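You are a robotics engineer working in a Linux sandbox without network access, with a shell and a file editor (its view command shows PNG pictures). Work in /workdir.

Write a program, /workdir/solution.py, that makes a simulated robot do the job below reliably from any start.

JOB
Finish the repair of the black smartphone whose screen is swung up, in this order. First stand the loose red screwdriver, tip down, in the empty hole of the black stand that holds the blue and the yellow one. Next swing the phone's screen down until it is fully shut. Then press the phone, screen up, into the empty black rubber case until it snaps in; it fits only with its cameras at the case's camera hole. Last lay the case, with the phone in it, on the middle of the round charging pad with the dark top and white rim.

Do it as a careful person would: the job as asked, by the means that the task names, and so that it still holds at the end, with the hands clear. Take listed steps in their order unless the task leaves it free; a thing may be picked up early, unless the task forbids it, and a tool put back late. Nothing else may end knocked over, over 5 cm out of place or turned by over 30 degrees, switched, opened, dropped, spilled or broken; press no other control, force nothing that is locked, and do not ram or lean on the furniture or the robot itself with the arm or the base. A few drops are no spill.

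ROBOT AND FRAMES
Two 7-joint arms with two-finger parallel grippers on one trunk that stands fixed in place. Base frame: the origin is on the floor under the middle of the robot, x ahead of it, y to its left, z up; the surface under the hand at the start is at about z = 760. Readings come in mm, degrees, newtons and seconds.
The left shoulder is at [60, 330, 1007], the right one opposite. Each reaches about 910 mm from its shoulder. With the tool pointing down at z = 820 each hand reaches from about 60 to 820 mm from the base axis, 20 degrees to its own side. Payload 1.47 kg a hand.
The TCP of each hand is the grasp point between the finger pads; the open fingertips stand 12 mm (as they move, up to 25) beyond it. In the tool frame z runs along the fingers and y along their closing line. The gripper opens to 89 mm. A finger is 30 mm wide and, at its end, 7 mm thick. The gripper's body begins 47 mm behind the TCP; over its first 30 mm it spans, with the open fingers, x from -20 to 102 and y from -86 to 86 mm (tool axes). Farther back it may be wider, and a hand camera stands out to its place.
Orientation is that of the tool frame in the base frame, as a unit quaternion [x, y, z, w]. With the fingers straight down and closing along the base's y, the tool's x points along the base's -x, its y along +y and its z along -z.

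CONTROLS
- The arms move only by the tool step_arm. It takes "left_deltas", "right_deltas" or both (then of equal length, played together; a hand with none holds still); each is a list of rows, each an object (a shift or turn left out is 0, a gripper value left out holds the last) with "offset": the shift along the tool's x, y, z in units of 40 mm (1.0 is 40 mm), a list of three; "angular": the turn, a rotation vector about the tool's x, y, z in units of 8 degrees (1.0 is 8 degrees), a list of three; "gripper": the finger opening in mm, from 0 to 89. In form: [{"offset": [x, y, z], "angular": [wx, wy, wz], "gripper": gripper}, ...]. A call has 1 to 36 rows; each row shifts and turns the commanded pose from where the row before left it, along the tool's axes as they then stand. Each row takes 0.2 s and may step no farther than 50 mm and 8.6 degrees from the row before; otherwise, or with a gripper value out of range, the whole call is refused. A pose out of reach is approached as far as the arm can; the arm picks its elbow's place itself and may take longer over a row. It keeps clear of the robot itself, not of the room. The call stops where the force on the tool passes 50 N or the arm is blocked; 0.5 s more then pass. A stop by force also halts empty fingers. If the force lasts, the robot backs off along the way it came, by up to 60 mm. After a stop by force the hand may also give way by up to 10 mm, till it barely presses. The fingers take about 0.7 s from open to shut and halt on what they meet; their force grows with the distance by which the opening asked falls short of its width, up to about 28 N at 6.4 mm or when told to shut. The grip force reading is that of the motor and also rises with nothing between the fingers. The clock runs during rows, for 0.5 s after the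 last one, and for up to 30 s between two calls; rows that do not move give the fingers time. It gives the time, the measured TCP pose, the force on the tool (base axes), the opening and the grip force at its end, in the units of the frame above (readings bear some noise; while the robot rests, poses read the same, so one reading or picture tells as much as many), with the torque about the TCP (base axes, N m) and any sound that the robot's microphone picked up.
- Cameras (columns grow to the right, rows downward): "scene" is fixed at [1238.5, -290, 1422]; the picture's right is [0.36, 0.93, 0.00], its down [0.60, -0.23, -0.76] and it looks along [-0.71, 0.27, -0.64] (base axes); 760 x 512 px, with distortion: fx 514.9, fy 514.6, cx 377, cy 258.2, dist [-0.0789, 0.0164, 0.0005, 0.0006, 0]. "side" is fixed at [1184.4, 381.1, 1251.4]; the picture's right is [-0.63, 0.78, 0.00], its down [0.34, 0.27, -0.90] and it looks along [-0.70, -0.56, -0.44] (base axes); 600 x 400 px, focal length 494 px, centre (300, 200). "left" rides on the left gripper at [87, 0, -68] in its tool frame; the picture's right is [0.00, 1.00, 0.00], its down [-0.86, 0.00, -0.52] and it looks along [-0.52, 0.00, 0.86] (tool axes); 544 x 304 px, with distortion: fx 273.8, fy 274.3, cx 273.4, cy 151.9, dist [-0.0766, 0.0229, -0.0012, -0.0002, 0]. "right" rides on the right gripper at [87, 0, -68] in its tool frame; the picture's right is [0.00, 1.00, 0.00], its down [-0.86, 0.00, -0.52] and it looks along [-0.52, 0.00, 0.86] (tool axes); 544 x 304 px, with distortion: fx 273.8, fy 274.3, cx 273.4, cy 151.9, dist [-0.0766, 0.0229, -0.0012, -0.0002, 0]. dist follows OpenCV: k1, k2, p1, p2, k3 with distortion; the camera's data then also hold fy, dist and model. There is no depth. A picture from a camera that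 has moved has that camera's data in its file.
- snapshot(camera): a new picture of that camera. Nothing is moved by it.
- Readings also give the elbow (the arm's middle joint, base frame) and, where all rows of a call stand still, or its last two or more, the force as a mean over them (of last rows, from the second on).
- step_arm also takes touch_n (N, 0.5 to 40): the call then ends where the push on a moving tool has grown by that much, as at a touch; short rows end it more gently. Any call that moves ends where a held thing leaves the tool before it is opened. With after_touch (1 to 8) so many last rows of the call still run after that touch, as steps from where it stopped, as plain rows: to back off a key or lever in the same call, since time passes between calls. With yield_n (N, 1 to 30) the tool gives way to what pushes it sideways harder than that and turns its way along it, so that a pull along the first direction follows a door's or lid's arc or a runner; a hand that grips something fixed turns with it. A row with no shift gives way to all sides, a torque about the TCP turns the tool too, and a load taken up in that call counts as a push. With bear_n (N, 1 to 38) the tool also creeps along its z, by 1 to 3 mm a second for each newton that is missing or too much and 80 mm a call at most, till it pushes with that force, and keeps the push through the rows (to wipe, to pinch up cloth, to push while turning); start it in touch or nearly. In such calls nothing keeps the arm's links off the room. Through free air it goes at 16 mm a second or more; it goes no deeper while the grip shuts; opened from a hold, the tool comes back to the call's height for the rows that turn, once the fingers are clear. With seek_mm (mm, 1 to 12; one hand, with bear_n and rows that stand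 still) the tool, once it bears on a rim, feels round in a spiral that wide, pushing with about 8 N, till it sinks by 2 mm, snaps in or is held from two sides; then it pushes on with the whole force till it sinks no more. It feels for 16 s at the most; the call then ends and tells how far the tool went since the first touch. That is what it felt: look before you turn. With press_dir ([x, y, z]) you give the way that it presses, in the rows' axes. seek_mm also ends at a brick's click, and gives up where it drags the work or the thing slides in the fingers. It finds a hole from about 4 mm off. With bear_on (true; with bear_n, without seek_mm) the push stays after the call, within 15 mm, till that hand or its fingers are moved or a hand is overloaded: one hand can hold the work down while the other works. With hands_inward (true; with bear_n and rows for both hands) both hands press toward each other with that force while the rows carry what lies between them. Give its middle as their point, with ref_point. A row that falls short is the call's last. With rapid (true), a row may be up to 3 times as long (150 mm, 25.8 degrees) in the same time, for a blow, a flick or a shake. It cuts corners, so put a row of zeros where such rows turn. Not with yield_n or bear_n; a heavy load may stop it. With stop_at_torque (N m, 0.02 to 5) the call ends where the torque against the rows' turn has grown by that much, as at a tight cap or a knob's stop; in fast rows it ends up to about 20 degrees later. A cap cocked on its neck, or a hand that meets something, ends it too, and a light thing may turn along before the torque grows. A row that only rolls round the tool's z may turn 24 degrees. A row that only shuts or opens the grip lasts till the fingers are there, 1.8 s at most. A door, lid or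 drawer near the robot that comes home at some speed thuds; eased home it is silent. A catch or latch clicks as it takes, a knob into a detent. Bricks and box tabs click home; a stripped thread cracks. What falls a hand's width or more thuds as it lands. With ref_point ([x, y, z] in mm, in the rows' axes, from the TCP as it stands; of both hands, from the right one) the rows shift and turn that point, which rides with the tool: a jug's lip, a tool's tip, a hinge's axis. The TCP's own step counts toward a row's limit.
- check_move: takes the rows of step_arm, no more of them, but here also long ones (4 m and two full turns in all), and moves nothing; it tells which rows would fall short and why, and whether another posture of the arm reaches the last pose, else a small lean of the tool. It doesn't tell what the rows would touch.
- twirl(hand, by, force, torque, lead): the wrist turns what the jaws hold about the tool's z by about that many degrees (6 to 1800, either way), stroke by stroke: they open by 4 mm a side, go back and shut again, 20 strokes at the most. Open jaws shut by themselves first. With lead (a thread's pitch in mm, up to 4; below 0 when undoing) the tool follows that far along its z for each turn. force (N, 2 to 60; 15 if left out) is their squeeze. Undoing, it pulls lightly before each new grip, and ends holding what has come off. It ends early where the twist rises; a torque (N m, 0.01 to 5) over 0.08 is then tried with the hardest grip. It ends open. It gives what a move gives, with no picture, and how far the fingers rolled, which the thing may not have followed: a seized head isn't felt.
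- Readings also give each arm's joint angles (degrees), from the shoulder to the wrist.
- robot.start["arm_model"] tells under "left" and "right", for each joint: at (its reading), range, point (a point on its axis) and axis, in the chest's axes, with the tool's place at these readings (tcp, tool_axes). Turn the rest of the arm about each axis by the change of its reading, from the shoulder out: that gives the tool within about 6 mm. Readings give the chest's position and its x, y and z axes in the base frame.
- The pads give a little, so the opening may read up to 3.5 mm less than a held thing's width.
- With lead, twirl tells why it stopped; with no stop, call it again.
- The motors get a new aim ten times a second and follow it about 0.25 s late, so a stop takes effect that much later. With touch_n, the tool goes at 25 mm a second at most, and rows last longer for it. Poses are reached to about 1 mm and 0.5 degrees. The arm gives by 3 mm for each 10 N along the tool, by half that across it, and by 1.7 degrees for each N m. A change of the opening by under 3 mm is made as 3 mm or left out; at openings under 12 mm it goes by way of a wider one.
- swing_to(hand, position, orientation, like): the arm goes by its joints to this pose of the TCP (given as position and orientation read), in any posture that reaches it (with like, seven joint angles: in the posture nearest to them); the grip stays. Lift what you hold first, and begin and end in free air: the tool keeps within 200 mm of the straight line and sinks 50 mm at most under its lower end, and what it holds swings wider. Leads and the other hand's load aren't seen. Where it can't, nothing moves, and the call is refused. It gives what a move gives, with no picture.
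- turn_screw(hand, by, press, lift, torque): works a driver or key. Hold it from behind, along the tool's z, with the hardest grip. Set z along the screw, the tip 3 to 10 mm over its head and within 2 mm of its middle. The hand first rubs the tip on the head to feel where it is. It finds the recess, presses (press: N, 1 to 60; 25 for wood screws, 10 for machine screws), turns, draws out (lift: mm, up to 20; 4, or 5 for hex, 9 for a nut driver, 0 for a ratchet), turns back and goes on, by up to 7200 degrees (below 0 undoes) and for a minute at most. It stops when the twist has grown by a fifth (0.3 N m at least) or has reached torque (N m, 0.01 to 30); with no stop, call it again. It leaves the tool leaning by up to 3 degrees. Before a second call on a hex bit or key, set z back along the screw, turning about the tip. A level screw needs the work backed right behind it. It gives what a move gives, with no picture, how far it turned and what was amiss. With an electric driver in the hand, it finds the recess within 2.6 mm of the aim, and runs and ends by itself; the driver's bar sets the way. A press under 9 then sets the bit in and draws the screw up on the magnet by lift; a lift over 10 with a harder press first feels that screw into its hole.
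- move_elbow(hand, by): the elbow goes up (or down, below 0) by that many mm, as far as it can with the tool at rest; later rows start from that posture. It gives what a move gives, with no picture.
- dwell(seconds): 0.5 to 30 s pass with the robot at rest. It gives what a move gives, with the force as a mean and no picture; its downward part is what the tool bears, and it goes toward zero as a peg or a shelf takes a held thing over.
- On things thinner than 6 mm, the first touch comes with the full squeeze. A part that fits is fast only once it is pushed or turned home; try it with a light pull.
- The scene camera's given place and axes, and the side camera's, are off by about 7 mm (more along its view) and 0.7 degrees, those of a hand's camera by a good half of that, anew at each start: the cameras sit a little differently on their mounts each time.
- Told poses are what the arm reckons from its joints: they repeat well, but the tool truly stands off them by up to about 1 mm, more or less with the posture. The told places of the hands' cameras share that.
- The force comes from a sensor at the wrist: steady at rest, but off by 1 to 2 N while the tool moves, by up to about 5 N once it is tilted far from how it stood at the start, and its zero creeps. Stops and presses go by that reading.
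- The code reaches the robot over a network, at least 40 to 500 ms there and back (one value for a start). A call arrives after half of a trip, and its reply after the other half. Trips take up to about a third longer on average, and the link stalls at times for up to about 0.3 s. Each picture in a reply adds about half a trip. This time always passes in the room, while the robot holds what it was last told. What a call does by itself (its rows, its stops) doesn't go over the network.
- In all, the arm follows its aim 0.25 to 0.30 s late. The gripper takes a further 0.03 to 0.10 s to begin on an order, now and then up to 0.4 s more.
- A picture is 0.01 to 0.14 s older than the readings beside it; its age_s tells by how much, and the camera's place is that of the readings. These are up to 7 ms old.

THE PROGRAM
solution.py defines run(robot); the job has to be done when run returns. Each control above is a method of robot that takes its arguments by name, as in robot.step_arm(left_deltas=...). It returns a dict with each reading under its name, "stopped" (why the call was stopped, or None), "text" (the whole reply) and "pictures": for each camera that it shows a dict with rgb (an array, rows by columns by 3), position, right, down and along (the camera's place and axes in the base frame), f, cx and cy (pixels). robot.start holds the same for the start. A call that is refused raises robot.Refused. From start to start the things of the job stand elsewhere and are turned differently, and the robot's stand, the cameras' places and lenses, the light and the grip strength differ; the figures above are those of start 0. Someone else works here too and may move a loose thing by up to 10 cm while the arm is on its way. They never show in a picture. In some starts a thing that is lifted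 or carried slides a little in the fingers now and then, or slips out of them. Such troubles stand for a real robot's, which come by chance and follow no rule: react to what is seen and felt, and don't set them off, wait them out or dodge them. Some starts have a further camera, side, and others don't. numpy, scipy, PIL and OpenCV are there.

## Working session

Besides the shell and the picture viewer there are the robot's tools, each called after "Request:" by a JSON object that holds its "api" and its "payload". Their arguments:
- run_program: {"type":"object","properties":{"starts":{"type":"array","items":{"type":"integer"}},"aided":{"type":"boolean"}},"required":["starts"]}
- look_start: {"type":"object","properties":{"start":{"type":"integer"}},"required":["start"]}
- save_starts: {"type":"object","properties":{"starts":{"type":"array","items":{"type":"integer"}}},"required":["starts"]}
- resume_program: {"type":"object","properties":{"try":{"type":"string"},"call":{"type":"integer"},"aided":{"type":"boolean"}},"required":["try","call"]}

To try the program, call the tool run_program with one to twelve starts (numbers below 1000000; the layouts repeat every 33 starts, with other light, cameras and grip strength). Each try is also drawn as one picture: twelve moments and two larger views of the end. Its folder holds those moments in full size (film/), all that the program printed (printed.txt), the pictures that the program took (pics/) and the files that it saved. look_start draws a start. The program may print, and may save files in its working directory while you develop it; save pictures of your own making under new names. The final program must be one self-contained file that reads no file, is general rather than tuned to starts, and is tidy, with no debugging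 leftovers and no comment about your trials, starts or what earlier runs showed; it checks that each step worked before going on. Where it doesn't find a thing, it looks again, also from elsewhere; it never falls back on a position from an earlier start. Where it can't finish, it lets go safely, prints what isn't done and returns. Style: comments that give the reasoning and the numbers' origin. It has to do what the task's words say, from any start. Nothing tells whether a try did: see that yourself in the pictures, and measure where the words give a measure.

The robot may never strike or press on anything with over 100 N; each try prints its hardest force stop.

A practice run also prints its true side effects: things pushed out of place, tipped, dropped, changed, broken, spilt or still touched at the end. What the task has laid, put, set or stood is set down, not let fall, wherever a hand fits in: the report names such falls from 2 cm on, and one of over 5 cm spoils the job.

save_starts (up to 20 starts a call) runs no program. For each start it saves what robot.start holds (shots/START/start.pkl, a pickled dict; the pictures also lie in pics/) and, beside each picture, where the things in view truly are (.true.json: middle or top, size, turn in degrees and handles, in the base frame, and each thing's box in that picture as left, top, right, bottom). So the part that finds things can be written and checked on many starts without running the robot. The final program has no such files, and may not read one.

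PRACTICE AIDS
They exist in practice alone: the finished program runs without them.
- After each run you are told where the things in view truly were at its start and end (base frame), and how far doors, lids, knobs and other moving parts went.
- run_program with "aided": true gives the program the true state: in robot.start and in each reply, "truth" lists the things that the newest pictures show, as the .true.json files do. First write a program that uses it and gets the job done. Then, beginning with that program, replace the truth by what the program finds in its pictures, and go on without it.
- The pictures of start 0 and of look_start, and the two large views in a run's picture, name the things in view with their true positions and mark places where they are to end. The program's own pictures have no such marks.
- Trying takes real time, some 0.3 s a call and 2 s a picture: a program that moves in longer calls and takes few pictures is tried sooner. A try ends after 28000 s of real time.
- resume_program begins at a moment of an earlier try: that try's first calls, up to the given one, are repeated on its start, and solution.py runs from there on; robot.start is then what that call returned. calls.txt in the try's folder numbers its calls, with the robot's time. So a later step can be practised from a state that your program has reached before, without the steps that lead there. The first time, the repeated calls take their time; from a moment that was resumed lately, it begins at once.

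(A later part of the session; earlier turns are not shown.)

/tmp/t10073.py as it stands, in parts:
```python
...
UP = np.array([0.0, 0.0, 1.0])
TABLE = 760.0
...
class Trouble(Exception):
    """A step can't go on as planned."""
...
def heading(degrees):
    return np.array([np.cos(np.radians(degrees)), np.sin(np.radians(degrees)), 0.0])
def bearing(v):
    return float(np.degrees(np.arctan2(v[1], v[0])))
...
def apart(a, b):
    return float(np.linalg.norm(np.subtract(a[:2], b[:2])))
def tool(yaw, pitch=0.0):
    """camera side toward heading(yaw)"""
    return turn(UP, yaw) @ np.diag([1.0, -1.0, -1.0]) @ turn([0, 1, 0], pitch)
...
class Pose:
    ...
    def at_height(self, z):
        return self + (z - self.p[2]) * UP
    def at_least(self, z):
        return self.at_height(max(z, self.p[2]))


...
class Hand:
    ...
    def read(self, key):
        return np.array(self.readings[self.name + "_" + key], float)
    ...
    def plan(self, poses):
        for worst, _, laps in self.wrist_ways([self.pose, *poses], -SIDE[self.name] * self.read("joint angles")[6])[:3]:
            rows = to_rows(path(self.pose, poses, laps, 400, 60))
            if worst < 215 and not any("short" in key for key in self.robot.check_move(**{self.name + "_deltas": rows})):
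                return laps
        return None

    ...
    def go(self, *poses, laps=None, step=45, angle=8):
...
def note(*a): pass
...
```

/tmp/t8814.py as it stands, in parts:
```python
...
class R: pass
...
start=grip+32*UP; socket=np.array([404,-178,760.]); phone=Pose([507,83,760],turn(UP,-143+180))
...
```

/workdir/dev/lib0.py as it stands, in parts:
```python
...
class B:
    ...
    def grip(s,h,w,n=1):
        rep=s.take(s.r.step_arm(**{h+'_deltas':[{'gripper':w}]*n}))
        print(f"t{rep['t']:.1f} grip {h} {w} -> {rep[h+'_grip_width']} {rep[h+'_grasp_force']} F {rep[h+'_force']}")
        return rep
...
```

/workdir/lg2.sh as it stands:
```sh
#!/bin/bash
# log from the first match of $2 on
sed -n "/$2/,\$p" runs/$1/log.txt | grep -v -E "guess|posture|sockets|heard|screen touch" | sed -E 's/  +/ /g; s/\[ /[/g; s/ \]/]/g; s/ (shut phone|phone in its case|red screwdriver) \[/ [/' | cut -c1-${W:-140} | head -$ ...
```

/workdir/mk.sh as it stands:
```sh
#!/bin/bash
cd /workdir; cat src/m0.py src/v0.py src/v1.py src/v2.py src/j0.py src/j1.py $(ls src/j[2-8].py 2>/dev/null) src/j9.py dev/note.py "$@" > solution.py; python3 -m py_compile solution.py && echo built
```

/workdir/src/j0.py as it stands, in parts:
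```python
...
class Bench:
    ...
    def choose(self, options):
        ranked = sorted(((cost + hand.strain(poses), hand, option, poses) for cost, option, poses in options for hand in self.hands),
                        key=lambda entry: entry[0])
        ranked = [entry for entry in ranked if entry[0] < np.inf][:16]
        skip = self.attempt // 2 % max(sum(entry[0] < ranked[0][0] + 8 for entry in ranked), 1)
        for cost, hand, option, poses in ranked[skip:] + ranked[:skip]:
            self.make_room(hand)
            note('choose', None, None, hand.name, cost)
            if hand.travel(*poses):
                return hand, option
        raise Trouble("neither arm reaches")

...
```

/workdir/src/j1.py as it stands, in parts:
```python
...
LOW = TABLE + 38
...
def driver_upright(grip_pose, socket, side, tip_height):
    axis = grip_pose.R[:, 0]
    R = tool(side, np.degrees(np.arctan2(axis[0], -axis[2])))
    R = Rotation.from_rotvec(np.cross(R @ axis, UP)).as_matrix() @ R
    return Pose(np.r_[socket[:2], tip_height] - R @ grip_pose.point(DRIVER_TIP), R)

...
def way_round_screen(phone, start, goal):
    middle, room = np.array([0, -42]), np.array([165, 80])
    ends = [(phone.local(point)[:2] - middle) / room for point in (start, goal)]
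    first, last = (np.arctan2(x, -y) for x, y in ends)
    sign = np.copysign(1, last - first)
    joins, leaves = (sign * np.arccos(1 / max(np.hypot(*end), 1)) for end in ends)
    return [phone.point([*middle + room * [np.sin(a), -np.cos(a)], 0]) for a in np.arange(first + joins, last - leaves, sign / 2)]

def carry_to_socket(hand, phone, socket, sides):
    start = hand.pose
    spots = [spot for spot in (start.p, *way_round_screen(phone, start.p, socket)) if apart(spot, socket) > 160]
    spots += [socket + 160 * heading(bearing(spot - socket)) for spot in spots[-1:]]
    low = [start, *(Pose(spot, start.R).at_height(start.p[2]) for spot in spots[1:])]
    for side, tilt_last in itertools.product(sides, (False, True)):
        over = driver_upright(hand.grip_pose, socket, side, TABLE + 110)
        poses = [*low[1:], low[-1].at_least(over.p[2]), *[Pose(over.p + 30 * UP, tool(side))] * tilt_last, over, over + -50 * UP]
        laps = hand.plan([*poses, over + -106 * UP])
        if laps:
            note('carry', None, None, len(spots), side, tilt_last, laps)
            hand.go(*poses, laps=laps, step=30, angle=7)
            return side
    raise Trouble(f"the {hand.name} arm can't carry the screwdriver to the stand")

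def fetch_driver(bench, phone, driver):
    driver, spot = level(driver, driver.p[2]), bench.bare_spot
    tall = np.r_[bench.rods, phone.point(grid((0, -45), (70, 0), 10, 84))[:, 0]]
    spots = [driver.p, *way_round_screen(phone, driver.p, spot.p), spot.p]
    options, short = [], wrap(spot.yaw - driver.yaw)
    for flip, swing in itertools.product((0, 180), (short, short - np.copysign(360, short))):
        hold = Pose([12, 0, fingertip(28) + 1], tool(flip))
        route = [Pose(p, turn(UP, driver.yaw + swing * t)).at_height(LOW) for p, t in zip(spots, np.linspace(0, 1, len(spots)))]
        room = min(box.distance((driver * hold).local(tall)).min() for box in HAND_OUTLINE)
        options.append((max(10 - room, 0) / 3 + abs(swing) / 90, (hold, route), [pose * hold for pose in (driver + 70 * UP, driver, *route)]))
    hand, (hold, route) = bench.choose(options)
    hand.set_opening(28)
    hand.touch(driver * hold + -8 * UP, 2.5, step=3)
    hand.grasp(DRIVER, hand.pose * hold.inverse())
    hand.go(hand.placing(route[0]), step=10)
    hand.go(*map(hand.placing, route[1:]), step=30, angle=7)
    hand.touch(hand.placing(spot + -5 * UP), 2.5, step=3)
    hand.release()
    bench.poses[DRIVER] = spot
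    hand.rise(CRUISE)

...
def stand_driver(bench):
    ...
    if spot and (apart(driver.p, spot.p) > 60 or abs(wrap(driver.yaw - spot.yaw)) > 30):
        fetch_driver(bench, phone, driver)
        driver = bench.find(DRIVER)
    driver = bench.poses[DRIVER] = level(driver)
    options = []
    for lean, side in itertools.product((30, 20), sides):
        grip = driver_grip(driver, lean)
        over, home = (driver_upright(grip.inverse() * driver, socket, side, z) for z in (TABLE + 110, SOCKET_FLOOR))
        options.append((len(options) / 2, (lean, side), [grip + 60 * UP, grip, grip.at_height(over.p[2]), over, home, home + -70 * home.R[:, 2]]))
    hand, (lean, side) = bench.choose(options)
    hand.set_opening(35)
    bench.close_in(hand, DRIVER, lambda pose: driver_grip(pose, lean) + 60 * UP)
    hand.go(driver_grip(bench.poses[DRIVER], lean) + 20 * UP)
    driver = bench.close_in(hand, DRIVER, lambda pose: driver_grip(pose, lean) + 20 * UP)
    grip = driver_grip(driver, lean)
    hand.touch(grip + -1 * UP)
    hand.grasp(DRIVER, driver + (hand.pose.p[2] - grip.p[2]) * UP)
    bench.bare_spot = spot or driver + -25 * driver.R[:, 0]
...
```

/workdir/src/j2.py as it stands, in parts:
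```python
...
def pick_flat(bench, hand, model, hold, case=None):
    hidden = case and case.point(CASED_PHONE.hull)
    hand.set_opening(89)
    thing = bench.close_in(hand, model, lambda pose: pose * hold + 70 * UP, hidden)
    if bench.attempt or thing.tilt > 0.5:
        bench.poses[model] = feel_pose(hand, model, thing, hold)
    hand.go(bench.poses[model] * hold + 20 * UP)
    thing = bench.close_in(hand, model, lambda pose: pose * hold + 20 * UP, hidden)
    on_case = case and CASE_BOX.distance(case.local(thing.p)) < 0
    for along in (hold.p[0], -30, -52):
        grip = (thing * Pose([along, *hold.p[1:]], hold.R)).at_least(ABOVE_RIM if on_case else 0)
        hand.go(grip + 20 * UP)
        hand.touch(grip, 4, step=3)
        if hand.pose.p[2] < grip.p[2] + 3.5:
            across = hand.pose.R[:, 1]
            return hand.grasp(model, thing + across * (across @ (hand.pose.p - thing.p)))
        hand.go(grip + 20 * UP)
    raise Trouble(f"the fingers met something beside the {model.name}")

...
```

```bash
cd /workdir && grep -v -E "guess|sockets|close_in" runs/039_start48/log.txt | sed -E 's/  +/ /g' | cut -c1-190 | head -40; grep -E "choose|carry" runs/034_start15/log.txt | head -5
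```

```text
t51 #26 recognise driver stand [489.7 -40.1 760. ] yaw -0.2 ERR [ -0.3 -0.1 -18. ] -0.2 tilt 0/0 2 0.78 0.93
t78 #31 recognise open phone [350.2 215.6 760. ] yaw 81.9 ERR [ 0.2 -1.4 0. ] -0.1 tilt 0/0 2 0.42 0.81
t102 #35 recognise red screwdriver [310.6 349.4 760. ] yaw 180.0 ERR [ 0.6 -0.6 0. ] -0.0 tilt 90/0 2 0.82 0.95
t117 #36 choose right 7.54
t121 #38 short right_deltas right hand would fall short: row 2, 3 (row 2: the arm would meet the other arm; short by 60.0 mm and 0.0 degre
t121 #38 choose right 8.04
t122 #40 short right_deltas right hand would fall short: row 2, 3 (row 2: the arm would meet the other arm; short by 59.0 mm and 0.0 degre
t122 #40 choose right 9.04
t123 #42 short right_deltas right hand would fall short: row 2, 3 (row 2: the arm would meet the other arm; short by 59.0 mm and 0.0 degre
t126 #43 choose left 10.24
t129 #45 short left_deltas left hand would fall short: row 1, 2, 3, 4, 5, 6, 7, 8, 9 (row 1: the arm would meet the robot's body; short b
t129 #46 short left_deltas left hand would fall short: row 1, 2, 3, 4, 5, 6, 7, 8, 9 (row 1: the arm would meet the robot's body; short b
t131 #47 choose right 10.5
t148 #58 short right_deltas right hand would fall short: row 1, 2, 3 (row 1: the arm is stretched; short by 52.0 mm and 0.0 degrees; anoth
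t148 #59 short right_deltas right hand would fall short: row 1, 2, 3 (row 1: the arm is stretched; short by 52.0 mm and 0.0 degrees; anoth
t148 #60 short right_deltas right hand would fall short: row 1, 2, 3 (row 1: the arm is stretched; short by 52.0 mm and 0.0 degrees; anoth
t148 #61 short right_deltas right hand would fall short: row 1, 2, 3 (row 1: the arm is stretched; short by 52.0 mm and 0.0 degrees; anoth
t148 #62 short right_deltas right hand would fall short: row 1, 2, 3 (row 1: the arm is stretched; short by 52.0 mm and 0.0 degrees; anoth
t148 #63 short right_deltas right hand would fall short: row 1, 2, 3 (row 1: the arm is stretched; short by 52.0 mm and 0.0 degrees; anoth
t148 #64 short right_deltas right hand would fall short: row 1, 2, 3, 11, 13 (row 1: the arm is stretched; short by 52.0 mm and 0.0 degree
t148 #65 short right_deltas right hand would fall short: row 1, 2, 3 (row 1: the arm is stretched; short by 52.0 mm and 0.0 degrees; anoth
t148 #66 short right_deltas right hand would fall short: row 1, 2, 3 (row 1: the arm is stretched; short by 52.0 mm and 0.0 degrees; anoth
t148 #67 short right_deltas right hand would fall short: row 1, 2, 3 (row 1: the arm is stretched; short by 52.0 mm and 0.0 degrees; anoth
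t148 #68 short right_deltas right hand would fall short: row 1, 2, 3, 8 (row 1: the arm is stretched; short by 52.0 mm and 0.0 degrees; an
t148 #69 short right_deltas right hand would fall short: row 1, 2, 3, 10 (row 1: the arm is stretched; short by 52.0 mm and 0.0 degrees; a
t148 #70 short right_deltas right hand would fall short: row 1, 2, 3 (row 1: the arm is stretched; short by 52.0 mm and 0.0 degrees; anoth
t148 #71 short right_deltas right hand would fall short: row 1, 2, 3, 10 (row 1: the arm is stretched; short by 52.0 mm and 0.0 degrees; a
t148 #71 !! Trying to stand the red screwdriver in its hole: the right arm can't carry the screwdriver to the stand.
t166 #80 recognise driver stand [490.2 -39.9 760. ] yaw -0.1 ERR [ 0.2 0.1 -18. ] -0.1 tilt 0/0 2 0.78 0.92
t177 #85 recognise red screwdriver [311.3 350. 762.1] yaw -179.4 ERR [ 1.4 -0.9 2.1] -0.4 tilt 90/1 2 0.78 0.99
t190 #86 choose right 7.47
t194 #88 short right_deltas right hand would fall short: row 2, 3 (row 2: the arm would meet the other arm; short by 59.0 mm and 0.0 degre
t194 #88 choose right 7.97
t195 #90 short right_deltas right hand would fall short: row 2, 3 (row 2: the arm would meet the other arm; short by 59.0 mm and 0.0 degre
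t195 #90 choose right 8.97
t196 #92 short right_deltas right hand would fall short: row 2, 3 (row 2: the arm would meet the other arm; short by 60.0 mm and 0.0 degre
t199 #93 choose left 10.17
t201 #95 short left_deltas left hand would fall short: row 1, 2, 3, 4, 5, 6, 7, 8, 9 (row 1: the arm would meet the robot's body; short b
t201 #96 short left_deltas left hand would fall short: row 1, 2, 3, 4, 5, 6, 7, 8, 9 (row 1: the arm would meet the robot's body; short b
t204 #97 choose right 10.46
t80 #28 choose  right 7.62
t83 #30 choose  right 8.12
t85 #32 choose  right 9.12
t90 #35 choose  left 10.24
t92 #38 choose  left 10.47
```

```bash
cd /workdir && for s in 46 53 57 58 56; do echo == $s; grep -E " way | down | slid | laid | pad charging|!!|carry" runs/039_start$s/log.txt | sed -E 's/  +/ /g; s/\[ /[/g' | cut -c1-150; done; W=170 N=14 ./lg2.sh 039_start57 "recognise case"
```

```text
== 46
t130 #46 carry 6 89.58 False [0, 0, 0, 0, 0, 0, 0, 0, 0]
t408 #192 way [23.5, 258.0, -39.0, -9.0, 30.0, -30.0, 42.0] 0 right bottle 122.09 81.83
t430 #204 down phone in its case [607.1 -147.5 771.1] yaw -102.0 ERR [0.1 1.5 -1.9] 0.0 tilt 0/-0 True [0.9 -0.4 1.1] [0.3 0.7 -1.9]
t435 #206 slid phone in its case [629. -182.3 771.5] yaw -102.0 ERR [-0. 1.7 -2.5] 0.0 tilt 0/-0 False [-0.3 0.4 1.5] [-0.1 0.4 -3.1]
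t447 #214 laid phone in its case [629.8 -183.9 770. ] yaw -101.7 ERR [0.8 0.1 -2. ] 0.3 tilt 1/0 0.0 green 278.36475
t447 #214 pad charging pad [640.5 -185.1 760. ] yaw 0.0 ERR [2.5 -0.1 -7. ] 0.0 tilt None/0 0.82 [-1.1 10.7 -10. ]
== 53
t126 #46 carry 6 89.88 False [0, 0, 0, 0, 0, 0, 0, 0, 0]
t310 #137 way [18.5, 246.0, -39.0, -9.0, 0.0, -30.0, 42.0] 0 right bottle 62.03 53.91
t346 #160 down phone in its case [638.3 -203.4 770.1] yaw -114.2 ERR [-1.7 -0.4 -2.9] -0.2 tilt 0/0 True [0. 0.1 0.1] [-0.3 -0.1 -2. ]
t350 #162 slid phone in its case [665.3 -215.8 772.3] yaw -114.2 ERR [-1.7 0.2 -2.7] -0.2 tilt 0/0 False [-0.4 -0.1 2.3] [-0.5 0.3 -2.5]
t362 #170 laid phone in its case [666.2 -216.2 765.8] yaw -114.1 ERR [-0.8 -0.2 -6.2] -0.1 tilt 1/0 0.33 green 274.62402
t362 #170 pad charging pad [675.2 -220.3 760. ] yaw 0.0 ERR [1.2 -1.3 -7. ] 0.0 tilt None/-0 0.64 [0. 9.9 -5.8]
== 57
t119 #42 !! Trying to stand the red screwdriver in its hole: the red screwdriver is not where it was.
t164 #65 carry 5 89.4 False [0, 0, 0, 0, 0, 0, 0, 0]
t287 #126 !! Trying to press the phone into its case: the fingers shut to 0 mm, not on the shut phone.
t420 #199 way [15.5, 240.0, -39.0, -9.0, 0.0, -15.0, 42.0] 0 right bottle 69.36 50.89
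t446 #212 down phone in its case [618.8 -171.1 770.2] yaw -119.7 ERR [-1.2 -0. -2.8] 0.3 tilt 0/0 True [0.2 0.3 0.2] [0. -0.3 -2.8]
t448 #214 slid phone in its case [631.1 -179.4 771. ] yaw -120.1 ERR [-0.9 -0.4 -2. ] -0.1 tilt 0/-0 False [-0.5 -0.6 1. ] [-0.2 -0.3 -2.9]
t460 #222 laid phone in its case [633.2 -179.2 765.1] yaw -120.4 ERR [0.3 -0.2 -6.9] 0.6 tilt 1/1 1.31 green 283.0311
t460 #222 pad charging pad [641.1 -185.5 760. ] yaw -0.0 ERR [2.1 -1.5 -7. ] -0.0 tilt None/-0 0.63 [1.4 10.1 -4.9]
== 58
t132 #46 carry 6 90.03 False [0, 0, 0, 0, 0, 0, 0, 0, 0]
t333 #140 way [10.1, 240.0, -39.0, 3.0, 30.0, 30.0, 42.0] 0 right bottle 57.34 44.72
t360 #153 down phone in its case [681.5 -177.2 769.5] yaw -120.0 ERR [-0.5 -0.2 -2.5] 0.0 tilt 0/-0 True [0.6 0.5 -0.5] [0.3 0. -0.7]
t364 #155 slid phone in its case [640.5 -189.4 771.6] yaw -119.9 ERR [-0.5 -0.3 -2.4] 0.1 tilt 0/0 False [0.5 -0.7 1.6] [0.2 0.3 -1.6]
t377 #163 laid phone in its case [641.7 -189.3 770. ] yaw -119.6 ERR [-0.3 -0.3 -2. ] 0.4 tilt 1/-0 0.0 green 277.18433
t377 #163 pad charging pad [635.3 -186.8 760. ] yaw -0.0 ERR [-1.7 0.2 -7. ] -0.0 tilt None/0 0.8 [1. -6.8 -10. ]
== 56
t127 #46 carry 6 89.8 False [0, 0, 0, 0, 0, 0, 0, 0, 0]
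t331 #150 way [2.3, 210.0, -9.0, 0.0, 84.0, 0.0, 42.0] 0 right bottle 47.83 74.9
t350 #162 down phone in its case [685.4 -164.4 769.8] yaw -149.8 ERR [0.4 -0.4 -2.2] 0.2 tilt 0/0 True [0.5 0. -0.2] [0.6 0. -0.9]
t356 #164 slid phone in its case [612.5 -205.6 771.6] yaw -150.1 ERR [0.5 -0.6 -2.4] -0.1 tilt 0/-0 False [0.4 0.9 1.6] [0.3 0.2 -2. ]
t369 #172 laid phone in its case [612.3 -205.4 766.5] yaw -149.9 ERR [0.4 -0.4 -5.5] 0.1 tilt 1/0 0.62 green 289.773
t369 #172 pad charging pad [612.9 -205.7 760. ] yaw 0.0 ERR [0.9 0.3 -7. ] 0.0 tilt None/0 0.98 [-0.4 0.6 -6.5]
t258 #106 recognise case [370. 2.7 760.] yaw 150.9 ERR [-1. -0.3 -2.] -0.1 tilt 0/-0 2 0.78 0.95
t267 #110 recognise [542.1 117.1 764.4] yaw 37.1 ERR [0.1 -0.9 4.4] 0.1 tilt 0/0 2 0.93 0.98
t272 #111 choose right 3.88
t276 #116 close_in [545. 119.3 764.4] yaw 37.0 ERR [3. 1.3 4.4] 0.0 tilt 0/0 0.96
t278 #118 close_in [544.8 119.3 764.4] yaw 37.1 ERR [2.8 1.3 4.4] 0.1 tilt 0/0 0.94
t279 #120 close_in [547.2 120.3 764.4] yaw 36.2 ERR [5.2 2.3 4.4] -0.8 tilt 0/0 0.61
t280 #122 close_in [546.5 121.1 764.4] yaw 37.5 ERR [4.5 3.1 4.4] 0.5 tilt 0/0 0.66
t286 #125 STOP stopped in row 1 (right hand): the held thing left the tool; the commanded pose is now the measured 
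t287 #126 !! Trying to press the phone into its case: the fingers shut to 0 mm, not on the shut phone.
t299 #132 recognise case [370. 2.8 760.] yaw 150.8 ERR [-1. -0.2 -2.] -0.2 tilt 0/0 2 0.78 0.95
t308 #136 recognise [554.9 105.6 764.4] yaw 37.9 ERR [-0.1 -0.4 4.4] -0.1 tilt 0/-0 2 0.94 0.96
t312 #137 choose right 4.02
t319 #142 close_in [558. 107.4 764.4] yaw 37.9 ERR [3. 1.4 4.4] -0.1 tilt 0/-0 0.96
t320 #144 close_in [557.8 108.1 764.4] yaw 38.1 ERR [2.8 2.1 4.4] 0.1 tilt 0/-0 0.96
```

```bash
cd /workdir && grep -E "shut phone|open phone|felt|pressed" runs/039_start57/log.txt | grep -v guess | sed -E 's/  +/ /g; s/\[ /[/g' | cut -c1-150 | head -20; grep -h -E "recognise shut phone" runs/03[1-9]_*/log.txt | sed -E 's/.*recognise shut phone \[ *[-0-9.]+ +[-0-9.]+ +([0-9.]+) *\].*tilt ([0-9]+).*/\1 \2/' | sort | uniq -c; grep -E "short|posture" runs/039_start48/log.txt | head -8 | cut -c1-200; sed -n 36,50p runs/039_start48/calls.txt | cut -c1-250
```

```text
t75 #31 recognise open phone [541.5 117.1 760. ] yaw 37.0 ERR [-0.5 -0.9 0. ] -0.0 tilt 0/-0 2 0.48 0.82
t212 #88 recognise open phone [541.6 116.9 760. ] yaw 37.1 ERR [-0.4 -1.1 0. ] 0.1 tilt 0/-0 2 0.47 0.83
t224 #93 close_in open phone [542.1 116.4 760. ] yaw 36.9 ERR [0.1 -1.6 0. ] -0.1 tilt 0/-0 0.81
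t238 #98 pressed 8.5 ['click'] [-3.7 2.6 11.8]
t267 #110 recognise shut phone [542.1 117.1 764.4] yaw 37.1 ERR [0.1 -0.9 4.4] 0.1 tilt 0/0 2 0.93 0.98
t276 #116 close_in shut phone [545. 119.3 764.4] yaw 37.0 ERR [3. 1.3 4.4] 0.0 tilt 0/0 0.96
t278 #118 close_in shut phone [544.8 119.3 764.4] yaw 37.1 ERR [2.8 1.3 4.4] 0.1 tilt 0/0 0.94
t279 #120 close_in shut phone [547.2 120.3 764.4] yaw 36.2 ERR [5.2 2.3 4.4] -0.8 tilt 0/0 0.61
t280 #122 close_in shut phone [546.5 121.1 764.4] yaw 37.5 ERR [4.5 3.1 4.4] 0.5 tilt 0/0 0.66
t287 #126 !! Trying to press the phone into its case: the fingers shut to 0 mm, not on the shut phone.
t308 #136 recognise shut phone [554.9 105.6 764.4] yaw 37.9 ERR [-0.1 -0.4 4.4] -0.1 tilt 0/-0 2 0.94 0.96
t319 #142 close_in shut phone [558. 107.4 764.4] yaw 37.9 ERR [3. 1.4 4.4] -0.1 tilt 0/-0 0.96
t320 #144 close_in shut phone [557.8 108.1 764.4] yaw 38.1 ERR [2.8 2.1 4.4] 0.1 tilt 0/-0 0.96
t341 #153 felt shut phone [557.8 108.1 760.3] yaw 38.1 ERR [2.8 2.1 0.3] 0.1 tilt 0/0 tilt 0.38 seen 764.37 0.0
t342 #155 close_in shut phone [555.8 105.4 760. ] yaw 38.0 ERR [0.8 -0.6 0. ] -0.0 tilt 0/-0 0.95
t343 #157 close_in shut phone [556.5 106.5 760. ] yaw 38.1 ERR [1.5 0.5 -0. ] 0.1 tilt 0/-0 0.9
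t357 #166 watch shut phone [342.6 -21. 790.5] yaw 150.3 ERR [0.6 1. 0.5] -0.7 tilt 0/-0 0.78 [-1.7 -0.9 -0. ]
t364 #172 rise shut phone [369.7 3.6 769. ] yaw 150.9 ERR [-1.3 0.6 -0. ] -0.1 tilt 0/-0 [0.2 0.1 9. ]
t372 #177 top shut phone [369.5 3.5 760. ] yaw 151.1 ERR [-1.5 0.5 -2. ] 0.1 tilt 0/0 0 10.33 ['click', 'snap']
t372 #177 pressed 10.34 ['click', 'snap'] [-0.1 0. 0. ]
      1 757. 0
      1 758. 3
     71 760. 0
      2 760. 11
      2 760. 4
     26 760. 7
      1 760. 8
      1 763.2 0
      1 764.2 0
      3 764.4 0
      1 766.4 7
      1 766.8 0
      1 767.1 10
      1 767.2 0
      1 768.1 0
      1 769.2 0
      1 769.3 0
      2 769.8 0
      1 770.2 0
      1 770.4 0
      1 771.4 0
      1 772.7 0
t121 #38    short right_deltas right hand would fall short: row 2, 3 (row 2: the arm would meet the other arm; short by 60.0 mm and 0.0 degre
t122 #40    short right_deltas right hand would fall short: row 2, 3 (row 2: the arm would meet the other arm; short by 59.0 mm and 0.0 degre
t123 #42    short right_deltas right hand would fall short: row 2, 3 (row 2: the arm would meet the other arm; short by 59.0 mm and 0.0 degre
t129 #45    short left_deltas left hand would fall short: row 1, 2, 3, 4, 5, 6, 7, 8, 9 (row 1: the arm would meet the robot's body; short b
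t129 #46    short left_deltas left hand would fall short: row 1, 2, 3, 4, 5, 6, 7, 8, 9 (row 1: the arm would meet the robot's body; short b
t148 #58    short right_deltas right hand would fall short: row 1, 2, 3 (row 1: the arm is stretched; short by 52.0 mm and 0.0 degrees; anoth
t148 #59    short right_deltas right hand would fall short: row 1, 2, 3 (row 1: the arm is stretched; short by 52.0 mm and 0.0 degrees; anoth
t148 #60    short right_deltas right hand would fall short: row 1, 2, 3 (row 1: the arm is stretched; short by 52.0 mm and 0.0 degrees; anoth
36 117.0 s swing_to
37 121.0 s swing_to
38 121.1 s check_move
39 122.0 s swing_to
40 122.1 s check_move
41 123.0 s swing_to
42 123.2 s check_move
43 126.4 s swing_to
44 128.6 s swing_to
45 128.7 s check_move
46 128.8 s check_move
47 131.0 s swing_to
48 134.2 s swing_to
49 134.3 s check_move
50 136.4 s step_arm
```

View /workdir/runs/039_start48/film.png

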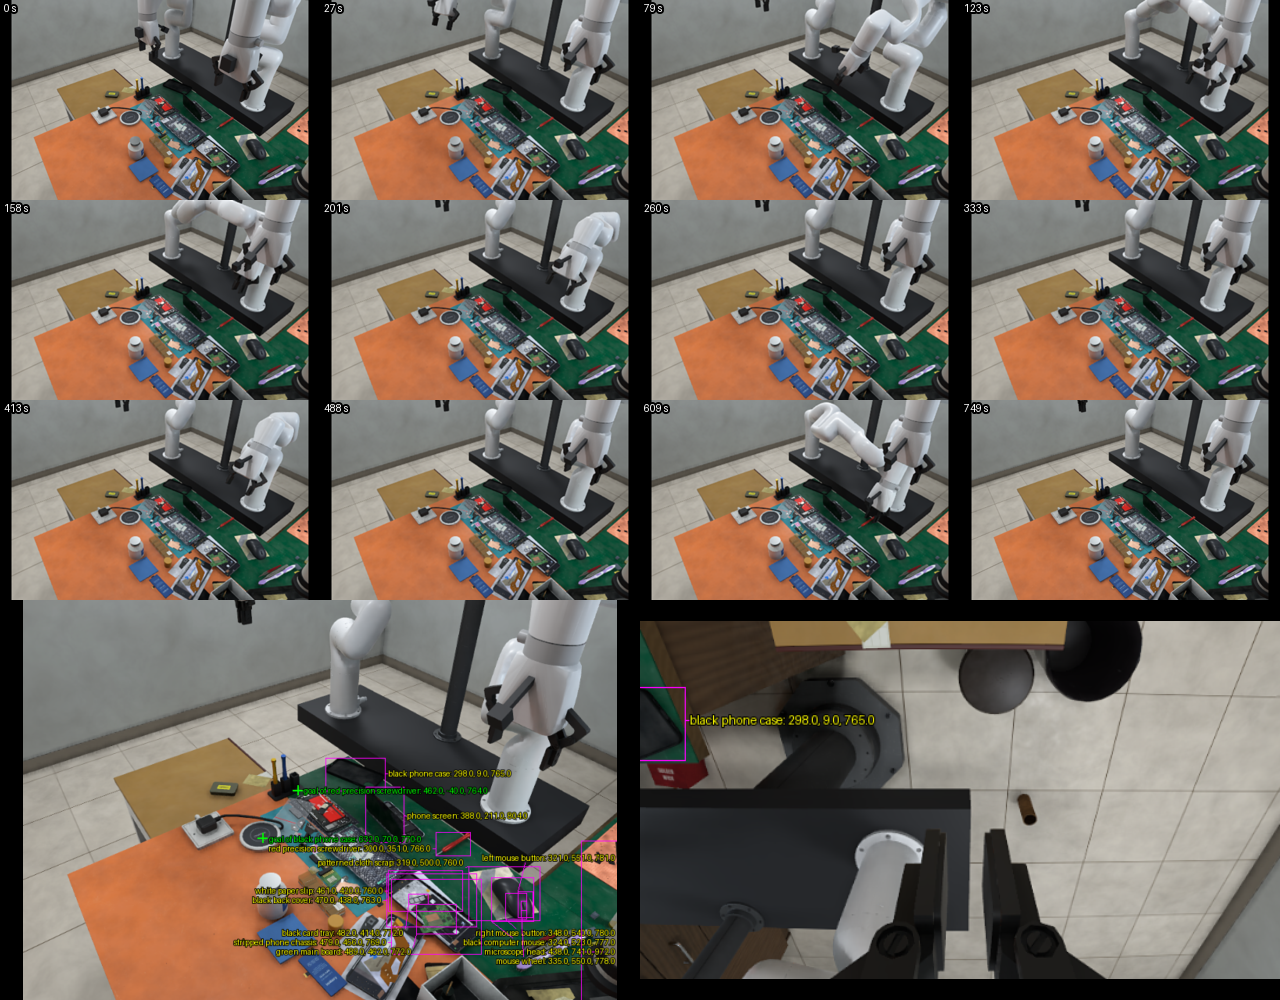

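```bash
cd /workdir && python3 - <<'EOF'
s=open('src/j1.py').read()
a=s.index('def carry_to_socket'); b=s.index('def fetch_driver')
s=s[:a]+'''def low_ways(start, phone, socket):
    spots = [spot for spot in (start.p, *way_round_screen(phone, start.p, socket)) if apart(spot, socket) > 160]
    spots += [socket + 160 * heading(bearing(spot - socket)) for spot in spots[-1:]]
    return [start, *(Pose(spot, start.R).at_height(start.p[2]) for spot in spots[1:])], [start]

def carry_to_socket(hand, phone, socket, sides):
    for low, side, tilt_last in itertools.product(low_ways(hand.pose, phone, socket), sides, (False, True)):
        over = driver_upright(hand.grip_pose, socket, side, TABLE + 110)
        poses = [*low[1:], low[-1].at_least(over.p[2]), *[Pose(over.p + 30 * UP, tool(side))] * tilt_last, over, over + -50 * UP]
        laps = hand.plan([*poses, over + -106 * UP])
        if laps:
            note('carry', None, None, len(low), side, tilt_last, laps)
            hand.go(*poses, laps=laps, step=30, angle=7)
            return side
    raise Trouble(f"the {hand.name} arm can't carry the screwdriver to the stand")

'''+s[b:]
s=s.replace('''        options.append((len(options) / 2, (lean, side), [grip + 60 * UP, grip, grip.at_height(over.p[2]), over, home, home + -70 * home.R[:, 2]]))
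''','''        for cost, low in zip((0, 6), low_ways(grip + (LOW - TABLE) * UP, phone, socket)):
            poses = [grip + 60 * UP, grip, *low, low[-1].at_height(over.p[2]), over, home, home + -70 * home.R[:, 2]]
            options.append((cost + (30 - lean) / 4 + sides.index(side) / 2, (lean, side), poses))
''')
open('src/j1.py','w').write(s)
s=open('src/j2.py').read()
s=s.replace("if bench.attempt or thing.tilt > 0.5:","if bench.attempt or thing.tilt > 0.5 or abs(thing.p[2] - TABLE) > 1:")
open('src/j2.py','w').write(s)
s=open('src/j0.py').read()
s=s.replace("if entry[0] < np.inf][:16]","if entry[0] < np.inf][:24]")
open('src/j0.py','w').write(s)
EOF
./mk.sh
```

```text
built
```

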